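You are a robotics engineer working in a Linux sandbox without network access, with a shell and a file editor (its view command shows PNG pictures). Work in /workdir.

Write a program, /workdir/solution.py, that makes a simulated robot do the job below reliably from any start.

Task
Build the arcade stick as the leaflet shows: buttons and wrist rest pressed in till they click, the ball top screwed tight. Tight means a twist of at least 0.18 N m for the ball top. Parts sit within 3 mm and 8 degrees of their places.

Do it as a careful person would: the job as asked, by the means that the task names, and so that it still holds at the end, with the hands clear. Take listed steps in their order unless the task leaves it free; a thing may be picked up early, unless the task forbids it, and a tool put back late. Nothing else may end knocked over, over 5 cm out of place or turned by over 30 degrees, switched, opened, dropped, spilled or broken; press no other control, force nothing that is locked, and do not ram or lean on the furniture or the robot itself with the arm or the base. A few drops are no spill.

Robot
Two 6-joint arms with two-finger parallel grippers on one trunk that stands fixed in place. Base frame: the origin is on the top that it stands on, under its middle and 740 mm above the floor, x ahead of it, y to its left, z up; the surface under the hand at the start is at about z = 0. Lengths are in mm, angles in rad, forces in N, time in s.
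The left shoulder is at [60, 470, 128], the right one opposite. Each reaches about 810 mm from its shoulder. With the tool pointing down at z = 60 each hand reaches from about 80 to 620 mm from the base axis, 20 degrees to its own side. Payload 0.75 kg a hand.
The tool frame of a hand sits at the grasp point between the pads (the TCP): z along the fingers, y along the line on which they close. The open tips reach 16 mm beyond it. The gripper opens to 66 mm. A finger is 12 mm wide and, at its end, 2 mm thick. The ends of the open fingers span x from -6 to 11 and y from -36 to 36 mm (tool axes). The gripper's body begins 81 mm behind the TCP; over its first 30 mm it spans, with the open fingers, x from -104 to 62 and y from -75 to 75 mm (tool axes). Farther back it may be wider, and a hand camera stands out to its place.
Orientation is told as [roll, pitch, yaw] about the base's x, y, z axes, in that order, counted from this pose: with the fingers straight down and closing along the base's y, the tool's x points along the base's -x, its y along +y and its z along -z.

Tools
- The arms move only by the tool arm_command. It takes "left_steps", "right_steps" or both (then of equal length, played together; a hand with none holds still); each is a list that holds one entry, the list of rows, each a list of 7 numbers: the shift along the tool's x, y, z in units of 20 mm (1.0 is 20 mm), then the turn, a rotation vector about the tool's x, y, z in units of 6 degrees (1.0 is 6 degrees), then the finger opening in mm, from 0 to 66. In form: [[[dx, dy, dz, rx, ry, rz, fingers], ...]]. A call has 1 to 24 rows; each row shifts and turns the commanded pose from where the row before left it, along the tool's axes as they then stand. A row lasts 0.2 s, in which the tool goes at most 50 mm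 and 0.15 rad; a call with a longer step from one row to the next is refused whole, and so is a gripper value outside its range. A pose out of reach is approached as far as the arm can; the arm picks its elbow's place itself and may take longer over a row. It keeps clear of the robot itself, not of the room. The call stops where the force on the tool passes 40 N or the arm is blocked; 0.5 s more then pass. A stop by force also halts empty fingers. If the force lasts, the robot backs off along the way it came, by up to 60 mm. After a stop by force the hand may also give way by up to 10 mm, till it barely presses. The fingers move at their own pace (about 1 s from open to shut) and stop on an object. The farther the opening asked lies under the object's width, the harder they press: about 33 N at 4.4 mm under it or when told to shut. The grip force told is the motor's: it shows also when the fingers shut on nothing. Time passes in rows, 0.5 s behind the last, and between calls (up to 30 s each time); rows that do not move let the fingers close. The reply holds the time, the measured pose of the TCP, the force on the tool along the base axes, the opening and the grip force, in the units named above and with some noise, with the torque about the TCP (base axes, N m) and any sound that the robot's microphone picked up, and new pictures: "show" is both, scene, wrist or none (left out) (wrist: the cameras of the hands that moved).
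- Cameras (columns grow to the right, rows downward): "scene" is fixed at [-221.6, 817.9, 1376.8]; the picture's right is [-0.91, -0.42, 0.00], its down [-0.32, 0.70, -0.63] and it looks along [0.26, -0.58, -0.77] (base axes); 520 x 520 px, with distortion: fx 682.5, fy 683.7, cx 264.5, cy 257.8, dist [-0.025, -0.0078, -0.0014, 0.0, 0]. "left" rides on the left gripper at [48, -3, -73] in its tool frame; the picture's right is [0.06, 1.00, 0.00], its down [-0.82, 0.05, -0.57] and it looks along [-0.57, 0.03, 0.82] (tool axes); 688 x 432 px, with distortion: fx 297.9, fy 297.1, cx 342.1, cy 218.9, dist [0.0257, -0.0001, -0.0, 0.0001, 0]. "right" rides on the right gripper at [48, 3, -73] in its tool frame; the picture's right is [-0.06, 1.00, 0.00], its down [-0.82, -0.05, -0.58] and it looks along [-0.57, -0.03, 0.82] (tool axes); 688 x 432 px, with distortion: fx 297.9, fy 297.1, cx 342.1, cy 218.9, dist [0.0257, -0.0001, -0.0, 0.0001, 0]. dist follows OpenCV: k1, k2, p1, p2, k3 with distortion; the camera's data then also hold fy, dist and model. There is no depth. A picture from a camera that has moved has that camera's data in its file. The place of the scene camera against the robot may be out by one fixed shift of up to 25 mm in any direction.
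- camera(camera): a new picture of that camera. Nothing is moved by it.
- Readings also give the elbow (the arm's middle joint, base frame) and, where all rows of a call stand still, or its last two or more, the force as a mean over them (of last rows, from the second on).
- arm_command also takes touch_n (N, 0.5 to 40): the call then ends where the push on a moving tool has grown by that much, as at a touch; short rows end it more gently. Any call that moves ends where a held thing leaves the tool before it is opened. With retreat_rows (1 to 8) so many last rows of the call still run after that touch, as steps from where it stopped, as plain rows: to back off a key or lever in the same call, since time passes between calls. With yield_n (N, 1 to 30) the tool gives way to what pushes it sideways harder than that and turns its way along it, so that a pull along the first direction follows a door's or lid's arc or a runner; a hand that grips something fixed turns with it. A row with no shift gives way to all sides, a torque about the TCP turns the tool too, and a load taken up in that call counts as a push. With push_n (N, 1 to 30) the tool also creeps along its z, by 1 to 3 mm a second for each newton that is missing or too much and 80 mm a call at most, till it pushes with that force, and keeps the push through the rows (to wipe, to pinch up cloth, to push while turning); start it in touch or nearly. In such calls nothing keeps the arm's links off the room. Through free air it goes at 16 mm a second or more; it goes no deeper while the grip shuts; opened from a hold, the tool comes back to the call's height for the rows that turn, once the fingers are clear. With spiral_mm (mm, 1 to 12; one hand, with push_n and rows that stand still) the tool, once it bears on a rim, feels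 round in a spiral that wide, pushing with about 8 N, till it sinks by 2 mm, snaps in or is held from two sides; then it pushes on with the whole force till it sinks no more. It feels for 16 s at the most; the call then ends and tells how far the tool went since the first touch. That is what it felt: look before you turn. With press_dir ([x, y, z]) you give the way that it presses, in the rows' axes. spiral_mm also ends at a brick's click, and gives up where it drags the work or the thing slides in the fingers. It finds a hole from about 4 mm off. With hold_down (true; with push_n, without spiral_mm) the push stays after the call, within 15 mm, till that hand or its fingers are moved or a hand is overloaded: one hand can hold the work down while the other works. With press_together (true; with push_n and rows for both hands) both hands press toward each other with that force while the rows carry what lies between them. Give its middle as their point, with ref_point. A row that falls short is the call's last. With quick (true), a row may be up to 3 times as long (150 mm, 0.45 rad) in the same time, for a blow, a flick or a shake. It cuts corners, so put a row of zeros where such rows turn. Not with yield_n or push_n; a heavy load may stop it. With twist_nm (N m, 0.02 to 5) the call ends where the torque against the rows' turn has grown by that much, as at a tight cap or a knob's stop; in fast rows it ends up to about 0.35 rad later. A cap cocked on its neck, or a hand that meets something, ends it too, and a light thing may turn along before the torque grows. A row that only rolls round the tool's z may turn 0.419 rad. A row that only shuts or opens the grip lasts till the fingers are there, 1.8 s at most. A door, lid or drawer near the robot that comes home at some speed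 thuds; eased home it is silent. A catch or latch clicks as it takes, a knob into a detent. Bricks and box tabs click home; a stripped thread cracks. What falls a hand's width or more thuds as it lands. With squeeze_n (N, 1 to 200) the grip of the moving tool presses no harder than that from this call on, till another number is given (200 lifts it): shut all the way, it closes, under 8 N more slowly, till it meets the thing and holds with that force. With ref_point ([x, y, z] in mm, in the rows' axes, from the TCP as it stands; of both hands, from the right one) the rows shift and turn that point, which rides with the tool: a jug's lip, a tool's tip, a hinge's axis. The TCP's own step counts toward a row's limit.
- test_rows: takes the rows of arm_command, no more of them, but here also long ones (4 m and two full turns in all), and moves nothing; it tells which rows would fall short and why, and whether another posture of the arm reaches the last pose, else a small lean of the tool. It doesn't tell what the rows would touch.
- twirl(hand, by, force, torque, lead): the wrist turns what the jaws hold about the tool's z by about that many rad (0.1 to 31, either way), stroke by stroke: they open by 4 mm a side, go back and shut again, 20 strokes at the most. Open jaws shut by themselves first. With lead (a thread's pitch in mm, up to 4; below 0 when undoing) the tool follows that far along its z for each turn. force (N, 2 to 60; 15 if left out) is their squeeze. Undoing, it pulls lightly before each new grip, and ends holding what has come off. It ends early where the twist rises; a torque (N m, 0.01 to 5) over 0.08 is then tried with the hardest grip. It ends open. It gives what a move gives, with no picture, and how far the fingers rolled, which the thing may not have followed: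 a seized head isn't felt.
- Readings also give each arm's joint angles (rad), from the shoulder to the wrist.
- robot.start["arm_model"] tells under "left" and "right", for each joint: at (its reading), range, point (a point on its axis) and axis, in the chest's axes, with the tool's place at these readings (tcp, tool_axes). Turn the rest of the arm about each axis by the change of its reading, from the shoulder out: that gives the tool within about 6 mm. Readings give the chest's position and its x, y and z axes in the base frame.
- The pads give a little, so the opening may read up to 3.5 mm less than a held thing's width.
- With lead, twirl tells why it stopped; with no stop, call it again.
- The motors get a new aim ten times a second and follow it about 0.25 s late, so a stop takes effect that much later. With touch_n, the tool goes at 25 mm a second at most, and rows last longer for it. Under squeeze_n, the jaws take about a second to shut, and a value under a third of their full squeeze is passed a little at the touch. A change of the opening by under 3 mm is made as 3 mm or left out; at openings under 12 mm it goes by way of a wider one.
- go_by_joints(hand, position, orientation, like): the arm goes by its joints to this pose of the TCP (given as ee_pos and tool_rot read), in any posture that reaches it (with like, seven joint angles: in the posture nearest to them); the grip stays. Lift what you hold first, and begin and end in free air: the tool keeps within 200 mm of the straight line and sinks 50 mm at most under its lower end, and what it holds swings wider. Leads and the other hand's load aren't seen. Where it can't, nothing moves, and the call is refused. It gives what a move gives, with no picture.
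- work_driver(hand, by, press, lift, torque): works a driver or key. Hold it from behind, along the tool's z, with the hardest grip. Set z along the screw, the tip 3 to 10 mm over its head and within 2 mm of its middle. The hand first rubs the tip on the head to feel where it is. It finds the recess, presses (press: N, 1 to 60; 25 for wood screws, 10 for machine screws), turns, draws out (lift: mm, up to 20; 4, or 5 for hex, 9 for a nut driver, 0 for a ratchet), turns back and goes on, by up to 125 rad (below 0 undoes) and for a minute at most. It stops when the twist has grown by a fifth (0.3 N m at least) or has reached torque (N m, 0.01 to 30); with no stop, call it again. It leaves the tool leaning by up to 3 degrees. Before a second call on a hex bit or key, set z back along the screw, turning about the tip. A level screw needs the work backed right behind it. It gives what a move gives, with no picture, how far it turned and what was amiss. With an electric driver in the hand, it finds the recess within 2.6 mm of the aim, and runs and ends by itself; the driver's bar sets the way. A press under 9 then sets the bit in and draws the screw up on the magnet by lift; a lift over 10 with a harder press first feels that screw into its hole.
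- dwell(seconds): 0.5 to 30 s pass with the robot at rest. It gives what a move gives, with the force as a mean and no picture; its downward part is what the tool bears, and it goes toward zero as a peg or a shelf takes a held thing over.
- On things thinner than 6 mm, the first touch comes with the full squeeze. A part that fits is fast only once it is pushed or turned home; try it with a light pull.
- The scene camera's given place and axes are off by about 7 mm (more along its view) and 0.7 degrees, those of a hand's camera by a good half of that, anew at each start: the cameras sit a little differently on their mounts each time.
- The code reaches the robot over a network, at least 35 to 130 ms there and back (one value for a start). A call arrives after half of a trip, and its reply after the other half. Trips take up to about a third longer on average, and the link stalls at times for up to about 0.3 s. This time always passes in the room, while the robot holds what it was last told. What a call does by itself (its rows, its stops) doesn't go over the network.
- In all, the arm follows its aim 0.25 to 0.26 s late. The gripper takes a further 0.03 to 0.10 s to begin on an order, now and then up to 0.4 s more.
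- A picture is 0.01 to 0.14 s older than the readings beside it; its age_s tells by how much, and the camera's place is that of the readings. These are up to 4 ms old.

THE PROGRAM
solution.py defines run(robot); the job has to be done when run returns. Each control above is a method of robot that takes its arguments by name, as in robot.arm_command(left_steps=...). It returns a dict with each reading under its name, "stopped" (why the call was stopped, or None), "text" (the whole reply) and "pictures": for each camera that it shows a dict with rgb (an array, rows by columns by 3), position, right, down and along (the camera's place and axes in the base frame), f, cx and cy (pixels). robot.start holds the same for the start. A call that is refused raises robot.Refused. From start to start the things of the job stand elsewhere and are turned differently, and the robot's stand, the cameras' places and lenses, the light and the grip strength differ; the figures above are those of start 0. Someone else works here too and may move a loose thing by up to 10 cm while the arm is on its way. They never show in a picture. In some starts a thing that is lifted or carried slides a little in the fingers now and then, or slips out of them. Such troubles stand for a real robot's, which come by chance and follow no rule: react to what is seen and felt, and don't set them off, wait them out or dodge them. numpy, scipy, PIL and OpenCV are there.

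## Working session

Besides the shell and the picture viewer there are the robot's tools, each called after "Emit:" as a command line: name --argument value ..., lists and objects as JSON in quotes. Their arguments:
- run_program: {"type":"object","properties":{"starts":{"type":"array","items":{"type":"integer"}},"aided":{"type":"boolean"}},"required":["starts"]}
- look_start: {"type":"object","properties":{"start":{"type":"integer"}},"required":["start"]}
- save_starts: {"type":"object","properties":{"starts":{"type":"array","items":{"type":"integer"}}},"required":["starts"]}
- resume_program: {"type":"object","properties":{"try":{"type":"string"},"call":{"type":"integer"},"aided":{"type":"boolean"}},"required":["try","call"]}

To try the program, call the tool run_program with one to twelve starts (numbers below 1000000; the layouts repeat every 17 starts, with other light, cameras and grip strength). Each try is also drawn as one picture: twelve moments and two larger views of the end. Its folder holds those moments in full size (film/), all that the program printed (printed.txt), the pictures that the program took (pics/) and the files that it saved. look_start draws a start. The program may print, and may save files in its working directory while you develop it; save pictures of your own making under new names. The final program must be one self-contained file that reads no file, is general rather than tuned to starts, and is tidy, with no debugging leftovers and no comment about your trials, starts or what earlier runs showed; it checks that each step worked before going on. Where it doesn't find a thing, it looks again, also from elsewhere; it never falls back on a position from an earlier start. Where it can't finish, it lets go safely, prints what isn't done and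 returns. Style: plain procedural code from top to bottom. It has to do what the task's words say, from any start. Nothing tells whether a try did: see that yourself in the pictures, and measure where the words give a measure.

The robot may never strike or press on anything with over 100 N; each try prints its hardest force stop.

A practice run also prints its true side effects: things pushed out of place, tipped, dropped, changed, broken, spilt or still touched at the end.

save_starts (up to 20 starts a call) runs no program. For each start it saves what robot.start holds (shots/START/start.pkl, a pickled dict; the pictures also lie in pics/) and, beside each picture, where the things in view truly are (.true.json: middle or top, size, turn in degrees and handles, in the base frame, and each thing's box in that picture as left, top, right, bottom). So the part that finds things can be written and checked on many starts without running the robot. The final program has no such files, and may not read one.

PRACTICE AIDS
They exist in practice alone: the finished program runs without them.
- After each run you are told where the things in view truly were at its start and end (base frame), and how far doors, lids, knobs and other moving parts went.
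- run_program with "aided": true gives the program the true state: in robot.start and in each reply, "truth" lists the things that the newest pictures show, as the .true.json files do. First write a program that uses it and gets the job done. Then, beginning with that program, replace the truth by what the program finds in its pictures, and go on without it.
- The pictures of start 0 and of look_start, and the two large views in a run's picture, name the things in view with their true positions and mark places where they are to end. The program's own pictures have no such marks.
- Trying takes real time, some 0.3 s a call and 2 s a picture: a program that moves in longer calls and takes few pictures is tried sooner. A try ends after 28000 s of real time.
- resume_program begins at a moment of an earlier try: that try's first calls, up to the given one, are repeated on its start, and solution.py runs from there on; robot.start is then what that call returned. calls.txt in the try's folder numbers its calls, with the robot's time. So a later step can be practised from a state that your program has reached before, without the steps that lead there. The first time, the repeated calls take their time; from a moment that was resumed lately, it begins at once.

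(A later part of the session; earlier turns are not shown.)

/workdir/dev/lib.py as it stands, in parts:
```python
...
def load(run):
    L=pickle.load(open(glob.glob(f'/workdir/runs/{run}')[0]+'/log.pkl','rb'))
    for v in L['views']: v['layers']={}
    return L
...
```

```bash
cd /workdir && cat > dev/t9.py <<'EOF'
exec(open('/workdir/dev/lib.py').read())
L=load('024_start7'); M=[m for m in L['moves'] if m['arm']=='right']
prev=None
for m in M:
    if 700<=m['call']<=722 or 633<=m['call']<=639:
        print(m['call'],m['n'],'daim',((m['aim']-prev['aim'])*1e3),'moved',(m['q1']-m['q0'])*1e3,'lag',(m['aim']-m['q1'])*1e3, 'lead6',m['lead'][:,5]*1e3)
    prev=m
EOF
python3 dev/t9.py
```

```text
633 11 daim [  1.3  30.7  21.6  -1.  -10.9   5.2] moved [ 0.6  7.7 -1.4 -1.  -4.6  7. ] lag [ 4.   0.3  4.3 -2.9 -4.3  6. ] lead6 [2.9 5.4]
634 4 daim [  0.    3.   10.8   0.  -11.2  -5.1] moved [ -0.2  -3.6   6.9   0.3 -11.3  -0.5] lag [ 4.2  6.9  8.3 -3.2 -4.2  1.4] lead6 [2.9 5.4]
635 4 daim [ 0.9  9.3  7.2  0.  -6.1 -1.6] moved [ 3.1 -1.4  1.1 -4.7 -2.4  3.2] lag [ 2.  17.5 14.3  1.6 -8.  -3.4] lead6 [2.9 5.4]
636 2 daim [ -4.2  -3.2   9.2   4.6 -10.   -4.9] moved [-0.9 -1.1  1.5  1.7 -3.  -3.7] lag [ -1.3  15.4  22.    4.5 -15.   -4.7] lead6 [2.9 5.4]
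637 4 daim [-1.3  3.1 10.9  3.   2.3 -1.3] moved [-3.  -3.1  4.4  6.  -6.2 -5.8] lag [ 0.4 21.6 28.5  1.4 -6.5 -0.2] lead6 [2.9 5.4]
638 4 daim [ 3.4  3.1  9.6 -6.9 -6.2  9.9] moved [ 1.8 -4.   5.6 -3.4 -8.2  3.3] lag [ 1.9 28.8 32.5 -2.1 -4.6  6.4] lead6 [2.9 5.4]
639 3 daim [  0.    3.2   7.1   0.  -11.5   0.9] moved [-0.1 -0.5  1.1 -0.4 -2.   0.1] lag [  1.9  32.4  38.5  -1.7 -14.2   7.1] lead6 [2.9 5.4]
700 2 daim [  1.9  -1.7  23.2  -1.2 -28.5   3.2] moved [  2.   -1.9  24.8  -4.1 -32.2   3.1] lag [  3.3 -38.    9.5   0.5  -8.4   5.5] lead6 [0.3 2.3]
701 2 daim [0.  0.  1.5 4.1 0.  0. ] moved [ 0.7 -3.7  4.2 -0.  -0.5  0.7] lag [  2.6 -34.3   6.9   4.7  -7.9   4.7] lead6 [1.7 4. ]
702 2 daim [ -4.6  25.9 -14.5   2.9   0.    0. ] moved [-3.1 -0.3  0.1  6.5 -3.2  0.7] lag [ 1.1 -8.1 -7.7  1.  -4.7  4.1] lead6 [1.7 4. ]
703 2 daim [ 3.3  4.1 -2.7 -5.2  6.2 -3.7] moved [-0.6  4.6 -2.7 -3.9  4.   0.1] lag [ 4.9 -8.6 -7.8 -0.3 -2.5  0.2] lead6 [1.7 4. ]
704 2 daim [ 2.9  0.   0.   0.   0.  -1.5] moved [ 0.5 -0.1  0.2  2.  -0.5 -4.9] lag [ 7.3 -8.5 -8.  -2.3 -2.   3.6] lead6 [1.7 4. ]
705 2 daim [ 2.4  0.   0.  -1.8  0.   4.7] moved [ 2.9  0.6 -0.6 -2.   0.5  3.3] lag [ 6.8 -9.1 -7.4 -2.1 -2.4  5. ] lead6 [2.8 4.9]
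706 2 daim [  0. -25.   0.   0.   0.   0.] moved [ 3.6 -4.9  0.2 -1.9 -4.   4. ] lag [  3.2 -29.1  -7.6  -0.2   1.6   1. ] lead6 [2.8 4.9]
707 8 daim [-6.8 26.3 21.3  3.9 -7.1 -3.9] moved [-2.   0.6 18.2  3.1 -4.2 -0.5] lag [-1.6 -3.5 -4.5  0.6 -1.4 -2.4] lead6 [1. 3.]
708 3 daim [ -2.2   6.6 -12.6  -2.5  -7.   -3.3] moved [-1.6  6.1  0.  -2.2 -6.7 -1.1] lag [ -2.1  -3.  -17.1   0.4  -1.6  -4.6] lead6 [1. 3.]
709 2 daim [ 0.   2.2 -1.   2.  -7.3 -2.2] moved [ -0.3   8.9 -13.1   1.8   2.8  -0.7] lag [ -1.8  -9.7  -4.9   0.5 -11.7  -6.1] lead6 [1. 3.]
710 4 daim [  0.  -25.6  26.1   0.   -7.3  -1.4] moved [  0.6  -2.6  20.3  -1.4 -14.4  -3.9] lag [ -2.4 -32.7   0.9   2.   -4.6  -3.5] lead6 [1. 3.]
711 2 daim [ -0.8   0.    4.    0.8 -10.2   7.1] moved [-0.2  0.2  1.4  1.5 -9.   2.6] lag [ -3.  -32.8   3.5   1.3  -5.8   1. ] lead6 [-1.5  1. ]
712 6 daim [ 0.  26.3  6.7  0.  -8.4  0. ] moved [-2.6 -0.3 10.   2.4 -8.1  3.9] lag [-0.4 -6.2  0.2 -1.1 -6.1 -2.9] lead6 [-1.5  1. ]
713 3 daim [ 5.1  3.5  2.8 -3.1 -7.5 -4.1] moved [ 2.3  2.5  0.7 -3.4 -4.6 -1.8] lag [ 2.4 -5.2  2.2 -0.8 -9.  -5.2] lead6 [-3.2 -1.2]
714 3 daim [  0.    3.1   6.3   0.  -10.1  -1.9] moved [  0.3   3.    8.8  -0.4 -13.9  -5.4] lag [ 2.1 -5.1 -0.3 -0.4 -5.2 -1.8] lead6 [-3.2 -1.2]
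715 2 daim [ 0.   2.1  3.2  0.  -4.3  4.8] moved [-0.5  0.4  3.7 -0.  -4.2 -0.5] lag [ 2.6 -3.4 -0.9 -0.4 -5.4  3.5] lead6 [-2.4 -0.4]
716 3 daim [ 0.   3.8  4.3  0.  -6.7  4. ] moved [  0.5   1.9   6.2  -0.4 -10.    0.8] lag [ 2.1 -1.5 -2.7  0.1 -2.   6.8] lead6 [-2.4 -0.4]
717 3 daim [ 0.   4.1  3.6  2.2 -5.   3.3] moved [-0.4  2.7  3.5  0.1 -5.1  6.7] lag [ 2.4 -0.1 -2.6  2.2 -1.9  3.4] lead6 [-2.4 -0.4]
718 2 daim [ 0.   3.6  4.3  1.  -6.1 -7.4] moved [-0.4  6.6  2.9  0.6 -6.6 -2.5] lag [ 2.8 -3.1 -1.2  2.6 -1.3 -1.6] lead6 [-0.7  1.7]
719 2 daim [ 0.   0.   5.7  0.  -6.3 -0.8] moved [ 0.5  2.7  0.5 -1.6 -0.8  1. ] lag [ 2.3 -5.7  4.   4.2 -6.9 -3.4] lead6 [-0.7  1.7]
720 4 daim [  0.  -23.5   9.9   2.  -11.9  -1.8] moved [-1.3 -0.9  4.9  4.7 -7.  -3.5] lag [  3.6 -28.4   9.1   1.5 -11.8  -1.7] lead6 [-0.7  1.7]
721 6 daim [  0.9  25.5   9.6  -4.9 -11.9   4.7] moved [ -0.2   0.8  17.6  -1.5 -25.2   0.5] lag [ 4.7 -3.7  1.1 -1.8  1.5  2.5] lead6 [-1.2  1.2]
722 3 daim [0. 0. 0. 0. 0. 0.] moved [ 1.3 -0.6  3.1  1.   2.4  0.9] lag [ 3.4 -3.  -2.  -2.8 -1.   1.5] lead6 [-1.2  1.2]
```

```bash
cd /workdir; ls dev dev/src runs; wc -l dev/src/*.py
```

```text
dev:
base.py
build.sh
cal1.py
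cal2.py
cal3.py
cal4.py
cal5.py
cal6.py
cal7.py
cal8.py
h_rec.py
h_survey.py
h_x.py
h_y.py
lib.py
mont.py
sol_024.py
src
t1.py
t2.py
t3.py
t4.py
t5.py
t6.py
t7.py
t8.py
t9.py
t_find.py

dev/src:
10_geometry.py
20_arm.py
30_camera.py
40_case.py
50_parts.py
55_room.py
60_survey.py
70_handle.py
75_ball.py
80_build.py
85_screw.py
90_run.py

runs:
002_start1
003_start3
005_start9
006_start1
006_start12
007_start1
008_start1
009_start0
010_start0
010_start4
011_start0
011_start4
012_start1
012_start12
012_start13
012_start14
012_start2
012_start3
012_start5
012_start7
012_start8
012_start9
013_start3
014_start3
015_start1
016_start1
017_start1
018_start3
019_start3
020_start3
021_start3
022_start3
023_start3
024_start2
024_start7
025_start3
   98 dev/src/10_geometry.py
  214 dev/src/20_arm.py
  162 dev/src/30_camera.py
  171 dev/src/40_case.py
  353 dev/src/50_parts.py
  125 dev/src/55_room.py
  201 dev/src/60_survey.py
  252 dev/src/70_handle.py
   57 dev/src/75_ball.py
  153 dev/src/80_build.py
   79 dev/src/85_screw.py
   68 dev/src/90_run.py
 1933 total
```

```bash
cd /workdir; cat dev/src/0*.py dev/src/10_geometry.py dev/src/20_arm.py dev/src/30_camera.py; cat dev/build.sh
```

```text
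"""Builds the arcade stick as its leaflet shows.

The arms' readings are degrees off, so both arms are first calibrated against the case with their
hand cameras. Each part is then found, taken, measured in the fingers, set in its place and checked.
Lengths are in mm and angles in rad. Poses are 4 x 4 matrices in the base frame unless named otherwise.
"""
from itertools import product

import cv2
import numpy as np
from scipy.ndimage import map_coordinates
from scipy.optimize import least_squares
from scipy.spatial.transform import Rotation

UP = np.array([0.0, 0.0, 1.0])
TOOL_DOWN = np.diag([-1.0, 1.0, -1.0])


class Unfinished(Exception):
    """A step of the job that cannot be done."""


# ---------------------------------------------------------------- geometry

def turn(vector):
    return cv2.Rodrigues(np.asarray(vector, float))[0]


def turn_vector(matrix):
    return Rotation.from_matrix(matrix).as_rotvec()


def pose(position=(0, 0, 0), axes=np.eye(3)):
    result = np.eye(4)
    result[:3, :3], result[:3, 3] = axes, position
    return result


def inverse(frame):
    return pose(-frame[:3, :3].T @ frame[:3, 3], frame[:3, :3].T)


def carry(frame, points):
    """Points given in a frame, told in its parent."""
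    return np.asarray(points, float) @ frame[:3, :3].T + frame[:3, 3]


def shifted(frame, by):
    return pose(by) @ frame


def nudged(frame, change):
    """The frame shifted by change[:3] and turned about its origin by change[3:] degrees."""
    return pose(frame[:3, 3] + change[:3], turn(np.radians(change[3:])) @ frame[:3, :3])


def flat_pose(x, y, z, yaw):
    return pose((x, y, z), turn(UP * yaw))


def yaw_of(frame):
    return np.arctan2(frame[1, 0], frame[0, 0])


def tool_axes(yaw, pitch=0.0, roll=0.0):
    return Rotation.from_euler("xyz", [roll, pitch, yaw]).as_matrix() @ TOOL_DOWN


def unit(vectors):
    return vectors / (np.linalg.norm(vectors, axis=-1, keepdims=True) + 1e-12)


def square(columns):
    left, _, right = np.linalg.svd(np.column_stack(columns))
    return left @ right


def turn_onto(start, end):
    """The shortest turn that takes one direction to another."""
    axis = np.cross(start, end)
    if np.linalg.norm(axis) < 1e-9:
        axis = np.cross(start, np.eye(3)[np.argmin(np.abs(start))])
    return turn(unit(axis) * angle_between(start, end))


def angle_between(one, other):
    return np.arccos(np.clip(unit(one) @ unit(other), -1, 1))


def wrapped(angle):
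    return (angle + np.pi) % (2 * np.pi) - np.pi


def spokes(count):
    angles = np.arange(count) * 2 * np.pi / count
    return np.column_stack([np.cos(angles), np.sin(angles), np.zeros(count)])


# ---------------------------------------------------------------- arms

JOINTS = [0, 1, 3, 4, 5, 6]
LINK, WRIST = 303.0, 200.0
REACH = 584.0
TRAVEL_HEIGHT = 150.0
OPEN = 66.0


def make_arm(robot, name):
    start = robot.start
    model, picture = start["arm_model"][name], start["pictures"][name]
    chest = np.array(start["chest position"], float)
    arm = {
        "robot": robot, "name": name, "grip": OPEN, "heard": [], "adrift": True, "lens": picture,
        "offsets": np.zeros(6), "gains": np.ones(3), "elbow limit": 505.0 if name == "right" else 540.0,
        "axes": unit(np.array(model["axis"], float)[JOINTS]),
        "points": np.array(model["point"], float)[JOINTS] + chest,
        "at": np.array(model["at"], float)[JOINTS],
        "range": np.array(model["range"], float)[JOINTS],
        "home": pose(model["tcp"] + chest, square(model["tool_axes"])),
        # How far the command leads each joint as it moves down (row 0) and up (row 1) its range.
        "lead": np.array([[-2, -20, -15, -3, -3, 0], [2, -3, -1, 2, 4, 5]]) / 1000,
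    }
    take_reading(arm, start)
    camera = pose(picture["position"], square([picture["right"], picture["down"], picture["along"]]))
    arm["given_mount"] = arm["mount"] = inverse(arm["read"]) @ camera
    arm["aim"] = arm["joints"] + arm["lead"].mean(axis=0)
    return arm


def forward(arm, joints):
    """The tool's pose at these joint angles, and its Jacobian."""
    frame, axes, points = np.eye(4), np.empty((6, 3)), np.empty((6, 3))
    for i, (axis, point) in enumerate(zip(arm["axes"], arm["points"])):
        axes[i], points[i] = frame[:3, :3] @ axis, carry(frame, point)
        spin = turn(axis * (joints[i] - arm["at"][i]))
        frame = frame @ pose(point - spin @ point, spin)
    frame = frame @ arm["home"]
    return frame, np.vstack([np.cross(axes, frame[:3, 3] - points).T, axes.T])


def solve_joints(arm, goal, joints):
    joints = np.array(joints, float)
    for _ in range(25):
        frame, jacobian = forward(arm, joints)
        miss = np.r_[goal[:3, 3] - frame[:3, 3], turn_vector(goal[:3, :3] @ frame[:3, :3].T)]
        step = np.linalg.lstsq(jacobian, miss, rcond=None)[0]
        joints += step * min(1.0, 0.5 / (np.abs(step).max() + 1e-12))
        if np.abs(step).max() < 1e-5:
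            return joints
    return None


def wrist_reach(arm, frame):
    """The way from the shoulder to the wrist."""
    return frame[:3, 3] - WRIST * frame[:3, 2] - arm["points"][1]


def elbow_room(arm, frame):
    """How much farther the elbow, which folds back as the hand comes near, may go toward the wall."""
    reach = wrist_reach(arm, frame)
    rise = np.arctan2(reach[2], np.hypot(*reach[:2])) + np.arccos(min(np.linalg.norm(reach) / (2 * LINK), 1))
    return arm["elbow limit"] - abs(arm["points"][1][1] + LINK * np.cos(rise) * unit(reach[:2])[1])


def posture(arm, goal):
    """The joint readings that put the tool truly at a pose, or None where it is out of reach."""
    reach = wrist_reach(arm, goal)
    if np.linalg.norm(reach) > REACH or np.hypot(*reach[:2]) < 100 or elbow_room(arm, goal) < 0:
        return None
    side = arm["axes"][0][2]
    heading = np.arctan2(reach[1], reach[0])
    yaw = np.arctan2(-goal[0, 1], goal[1, 1])
    joints = solve_joints(arm, goal, [side * heading, 0.2, 1.5, 0.0, 1.4, side * wrapped(heading - yaw)])
    if joints is None:
        return None
    joints = wrapped(joints - arm["offsets"])
    inside = (joints > arm["range"][:, 0] + 0.15) & (joints < arm["range"][:, 1] - 0.15)
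    return joints if inside.all() and joints[4] > 0.2 and abs(joints[3]) < 1.7 else None


def take_reading(arm, reply):
    name = arm["name"]
    roll, pitch, yaw = reply[name + "_tool_rot"]
    arm["read"] = pose(reply[name + "_ee_pos"], tool_axes(yaw, pitch, roll))
    rough = np.array(reply[name + "_joint angles"], float)[JOINTS]
    fine = solve_joints(arm, arm["read"], rough)
    arm["joints"] = fine if fine is not None and np.abs(fine - rough).max() < 0.02 else rough
    arm["width"] = reply[name + "_width"]
    arm["force"] = np.array(reply.get(name + "_mean force", reply[name + "_wrist_force"]), float)
    arm["twist"] = -arm["read"][:3, 2] @ reply[name + "_ft_torque"]
    arm["reply"] = reply
    arm["heard"] += [line for line in reply.get("text", "").splitlines() if line.startswith("heard")]


def tool_pose(arm):
    """Where the tool truly is."""
    return forward(arm, arm["joints"] + arm["offsets"])[0]


def off_by(arm, goal):
    return np.linalg.norm(tool_pose(arm)[:3, 3] - goal[:3, 3])


def rows_along(frames, grip):
    rows = []
    for before, after in zip(frames, frames[1:]):
        step = inverse(before) @ after
        rows.append([*step[:3, 3] / 20, *np.degrees(turn_vector(step[:3, :3])) / 6, grip])
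    return [[float(value) for value in row] for row in rows]


def path_between(arm, start, end, stride):
    """Poses from one set of joint angles to another: straight but for the elbow's sake, never round a joint's stop."""
    first, last = forward(arm, start)[0][:3, 3], forward(arm, end)[0][:3, 3]
    count = int(max(1, np.ceil(np.linalg.norm(last - first) / stride)))
    while True:
        frames = [pose(first + share * (last - first), forward(arm, start + share * (end - start))[0][:3, :3])
                  for share in np.linspace(0, 1, count + 1)]
        least = min(0.0, elbow_room(arm, frames[0]), elbow_room(arm, frames[-1])) - 2
        for frame in frames:
            while elbow_room(arm, frame) < least and np.linalg.norm(wrist_reach(arm, frame)) < REACH - 100:
                frame[:2, 3] += 3 * unit(wrist_reach(arm, frame)[:2])
        steps = [np.linalg.norm((a - b)[:3, 3]) for a, b in zip(frames, frames[1:])]
        turns = [np.linalg.norm(turn_vector(a[:3, :3].T @ b[:3, :3])) for a, b in zip(frames, frames[1:])]
        if max(turns) < 0.14 and max(steps) < 48:
            return frames
        count = max(count + 1, int(count * max(turns) / 0.14))


def send(arm, rows, **options):
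    """Plays rows; tells whether they all ran."""
    for first in range(0, len(rows), 24):
        reply = arm["robot"].arm_command(**{arm["name"] + "_steps": [rows[first:first + 24]]}, **options)
        take_reading(arm, reply)
        if reply["stopped"] or "approached as far as" in reply["text"]:
            arm["aim"], arm["adrift"] = arm["joints"].copy(), True
            return False
    return True


def still_rows(arm, count):
    return [[0.0] * 6 + [float(arm["grip"])] for _ in range(count)]


def aim_for(arm, goal):
    """The joint command that brings each joint to rest at its goal against its friction."""
    gap, lead = goal - arm["joints"], arm["aim"] - arm["joints"]
    down, up = arm["lead"]
    near = np.abs(gap) < 0.012
    lead = np.where(gap > 0, np.where(near, np.maximum(lead, up), up), np.where(near, np.minimum(lead, down), down))
    return np.where(np.abs(gap) < 0.0008, arm["aim"], goal + lead)


def move(arm, goal, stride=40.0, free=True, **options):
    """Takes the tool straight to a true pose; tells whether nothing stopped it. Free moves teach the friction."""
    joints = posture(arm, goal)
    if joints is None:
        return False
    before, aim = arm["joints"], aim_for(arm, joints)
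    rows = rows_along(path_between(arm, arm["aim"], aim, stride), arm["grip"])
    arm["aim"] = aim
    if not send(arm, rows + still_rows(arm, 1), **options):
        return False
    for i, moved in enumerate(arm["joints"] - before):
        if free and not arm["adrift"] and abs(moved) > 0.003:
            way = int(moved > 0)
            error = np.clip(aim[i] - arm["joints"][i] - arm["lead"][way, i], -0.015, 0.015)
            arm["lead"][:, i] += 0.45 * error
            arm["lead"][way, i] += 0.1 * error * (abs(moved) < 0.1)
            arm["lead"][1, i] = max(arm["lead"][1, i], arm["lead"][0, i] + 0.002)
    return True


def renew_aim(arm):
    """Makes the commanded pose known again after a call that left it open. Only in free air."""
    aim = arm["joints"] + arm["lead"].mean(axis=0)
    frame = forward(arm, aim)[0]
    angles = Rotation.from_matrix(frame[:3, :3] @ TOOL_DOWN).as_euler("xyz")
    try:
        take_reading(arm, arm["robot"].go_by_joints(
            hand=arm["name"], position=frame[:3, 3].tolist(), orientation=angles.tolist(),
            like=np.insert(aim, 2, 0.0).tolist()))
    except arm["robot"].Refused:
        return
    arm["aim"], arm["adrift"] = aim, False


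def set_grip(arm, opening, **options):
    arm["grip"] = float(np.clip(opening, 0, OPEN))
    send(arm, still_rows(arm, 3), **options)


def settle(arm, goal, within=0.4, stride=20.0):
    """Takes the tool to a pose and corrects it until it is that near; tells whether nothing was in the way."""
    for _ in range(7):
        if not move(arm, goal, stride) or np.linalg.norm(arm["force"]) > 20:
            return False
        if off_by(arm, goal) < within:
            return True
    return off_by(arm, goal) < 2.5


def withdraw(arm, by):
    """Moves the hand off what it may touch, and makes its commanded pose known again."""
    for share in (1.0, 0.6, 0.3):
        if posture(arm, shifted(tool_pose(arm), share * by)) is not None:
            move(arm, shifted(tool_pose(arm), share * by), 8.0)
            break
    if arm["adrift"]:
        renew_aim(arm)


# ---------------------------------------------------------------- pictures

# Corners of one finger in the tool frame, y counted outward from the inner face of its tip.
TIP_FRONT, TIP_REAR, TIP_OUTER = (8.1, 0.0, 15.8), (-1.5, 0.0, 15.8), (8.1, 2.7, 15.8)
FINGER_FRONT, FINGER_REAR = (15.65, 17.0, -20.0), (-17.6, 4.4, -30.0)
# Level maps of the table.
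MAP_CELL, MAP_CORNER, MAP_SHAPE = 3.0, np.array([-150.0, -720.0]), (400, 300)
MAP_SPOTS = np.stack([*np.mgrid[:MAP_SHAPE[0], :MAP_SHAPE[1]][::-1] * MAP_CELL + MAP_CORNER[:, None, None],
                      np.zeros(MAP_SHAPE)], axis=-1)


def make_view(arm, picture):
    return {"arm": arm, "picture": picture, "joints": arm["joints"], "width": arm["width"], "layers": {},
            "tool": tool_pose(arm), "camera": tool_pose(arm) @ arm["mount"], "mount": arm["mount"]}


def look(arm):
    reply = arm["robot"].camera(camera=arm["name"])
    return make_view(arm, reply["pictures"][arm["name"]])


def project(view, points, camera=None):
    picture = view["picture"]
    camera = view["camera"] if camera is None else camera
    local = (np.reshape(points, (-1, 3)) - camera[:3, 3]) @ camera[:3, :3]
    x, y = (local[:, :2] / np.maximum(local[:, 2:], 1e-3)).T
    k1, k2, p1, p2 = picture["dist"][:4]
    r2 = np.minimum(x * x + y * y, 4.0)
    scale = 1 + k1 * r2 + k2 * r2 * r2
    pixels = np.column_stack([(x * scale + 2 * p1 * x * y + p2 * r2) * picture["f"] + picture["cx"],
                              (y * scale + 2 * p2 * x * y + p1 * r2) * picture["fy"] + picture["cy"]])
    pixels[local[:, 2] < 1] = -1e4
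    return np.clip(pixels, -1e4, 1e4)


def rays(view, pixels):
    picture = view["picture"]
    lens = np.array([[picture["f"], 0, picture["cx"]], [0, picture["fy"], picture["cy"]], [0, 0, 1]])
    flat = cv2.undistortPoints(np.reshape(pixels, (-1, 1, 2)).astype(float), lens, np.array(picture["dist"], float))
    return unit(np.column_stack([flat[:, 0], np.ones(len(flat))])) @ view["camera"][:3, :3].T


def at_height(view, pixels, height):
    """Where the rays through these pixels meet a level plane."""
    ways, eye = rays(view, pixels), view["camera"][:3, 3]
    return eye + ways * ((height - eye[2]) / np.minimum(ways[:, 2], -0.02))[:, None]


def finger_edges(width):
    """Points on the fingers' outline in the tool frame, each edge's direction, and its side."""
    points, tangents = [], []
    for side in (1, -1):
        for start, end, count, sense in ((TIP_OUTER, FINGER_FRONT, 14, 1), (TIP_REAR, FINGER_REAR, 14, -1),
                                         (TIP_FRONT, TIP_REAR, 4, -1)):
            start, end = (np.add(corner, (0, width / 2, 0)) * (1, side, 1) for corner in (start, end))
            points.append(start + np.linspace(0.15, 0.85, count)[:, None] * (end - start))
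            tangents.append(np.tile(unit(end - start) * sense * side, (count, 1)))
    return np.vstack(points), np.vstack(tangents)


def clear_of_fingers(view, margin=3):
    """Mask of the pixels that the fingers do not cover."""
    mask = np.ones(view["picture"]["rgb"].shape[:2], np.uint8)
    front, rear = np.subtract(FINGER_FRONT, TIP_OUTER), np.subtract(FINGER_REAR, TIP_REAR)
    blade = [TIP_FRONT, TIP_REAR, TIP_REAR + 2.0 * rear, (10, 60, -66), TIP_OUTER + 2.2 * front, TIP_OUTER]
    knuckle = [(26 + 9.5 * x, y, -59 + 10.5 * z) for x, z, _ in spokes(12) for y in (5, 27)]
    for side in (1, -1):
        for corners in (blade, knuckle):
            points = (np.array(corners, float) + (0, view["width"] / 2, 0)) * (1, side, 1)
            pixels = project(view, points, view["mount"])
            hull = cv2.convexHull(np.round(pixels[pixels[:, 0] > -1e4]).astype(np.int32))
            cv2.fillConvexPoly(mask, hull, 0)
    return cv2.erode(mask, np.ones((2 * margin + 1,) * 2, np.uint8)) > 0


def inside(mask, pixels, border=2):
    columns, rows = np.round(pixels).astype(int).T
    within = (columns >= border) & (rows >= border) & (columns < mask.shape[1] - border) & (rows < mask.shape[0] - border)
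    return within & mask[np.where(within, rows, 0), np.where(within, columns, 0)]


def colours(view):
    """The picture, lightly smoothed, with the camera's colour cast taken out."""
    return cv2.GaussianBlur(view["picture"]["rgb"].astype(np.float32), (0, 0), 0.7) * view["arm"]["gains"].astype(np.float32)


def sample(image, pixels):
    return map_coordinates(image, [pixels[..., 1], pixels[..., 0]], order=1, mode="nearest")


def edge_normals(view, points, tangents, camera=None):
    """Pixels of edge points and the unit normals there, to the left of each tangent in the picture."""
    pixels = project(view, points, camera)
    along = unit(project(view, points + 0.3 * tangents, camera) - pixels)
    return pixels, np.column_stack([along[:, 1], -along[:, 0]])


def rises(image, pixels, normals, offsets):
    """How steeply an image rises along each normal at each of the offsets."""
    spots = pixels[:, None] + normals[:, None] * np.broadcast_to(offsets, (len(pixels), np.shape(offsets)[-1]))[..., None]
    return sample(image, spots + 0.8 * normals[:, None]) - sample(image, spots - 0.8 * normals[:, None])


def peaks(strength, offsets):
    """For each row of strengths the offset of its best peak, near peaks preferred, and its height."""
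    rows, last = np.arange(len(strength)), len(offsets) - 2
    best = np.argmax(strength * np.exp(-0.8 * (offsets / offsets[-1]) ** 2), axis=1)
    for _ in range(3):
        best = np.clip(best, 1, last)
        best += np.argmax([strength[rows, best + step] for step in (-1, 0, 1)], axis=0) - 1
    real = (best >= 1) & (best <= last)
    best = np.clip(best, 1, last)
    before, top, after = (strength[rows, best + step] for step in (-1, 0, 1))
    shift = np.clip(0.5 * (before - after) / np.minimum(before - 2 * top + after, -1e-9), -1, 1)
    return offsets[best] + shift * (offsets[1] - offsets[0]), np.where(real, top, 0.0)


def misses(view, edges, camera=None, frame=None):
    """Distances in pixels from model points to the picture's edges that were matched to them."""
    points, found, normals = edges
    points = points if frame is None else carry(frame, points)
    return ((project(view, points, camera) - found) * normals).sum(axis=1)


def joined(edges, more):
    return tuple(np.vstack(pair) for pair in zip(edges, more))


def robust_fit(errors, priors, start, scale):
    """Least squares that outliers among the errors do not sway."""
    values = np.array(start, float)
    for _ in range(4):
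        error = errors(values)
        weights = np.r_[1 / np.sqrt(1 + (error / scale) ** 2), np.ones(len(priors(values)))]
        now = np.r_[error, priors(values)]
        slopes = np.column_stack([(np.r_[errors(values + step), priors(values + step)] - now) / 0.01
                                  for step in 0.01 * np.eye(len(values))])
        values -= np.linalg.lstsq(slopes * weights[:, None], now * weights, rcond=None)[0]
    return values


def level_map(view, image, height):
    """An image laid out on a level plane, rows along y and columns along x, and where it is known."""
    pixels = project(view, MAP_SPOTS + height * UP)
    known = inside(clear_of_fingers(view, 6), pixels).reshape(MAP_SHAPE)
    pixels = pixels.reshape(*MAP_SHAPE, 2).astype(np.float32)
    return cv2.remap(image, pixels[..., 0], pixels[..., 1], cv2.INTER_LINEAR), known


def best_placement(maps, templates, size, yaws):
    """The score and the level pose at which templates, given by along and across, match level maps best."""
    half = int(size / MAP_CELL)
    ys, xs = np.mgrid[-half:half + 1, -half:half + 1] * MAP_CELL
    best = (-np.inf, None)
    for yaw in np.radians(yaws):
        layouts = templates(xs * np.cos(yaw) + ys * np.sin(yaw), ys * np.cos(yaw) - xs * np.sin(yaw))
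        score = sum(cv2.filter2D(np.float32(image), -1, np.float32(layout), borderType=cv2.BORDER_CONSTANT)
                    for image, layout in zip(maps, layouts))
        _, top, _, (column, row) = cv2.minMaxLoc(score)
        if top > best[0]:
            best = (top, flat_pose(*MAP_SPOTS[row, column], yaw))
    return best
#!/bin/bash
cd /workdir; cat dev/src/*.py "$@" > solution.py; python3 -m py_compile solution.py && rm -rf __pycache__cat: 'dev/src/0*.py': No such file or directory
```

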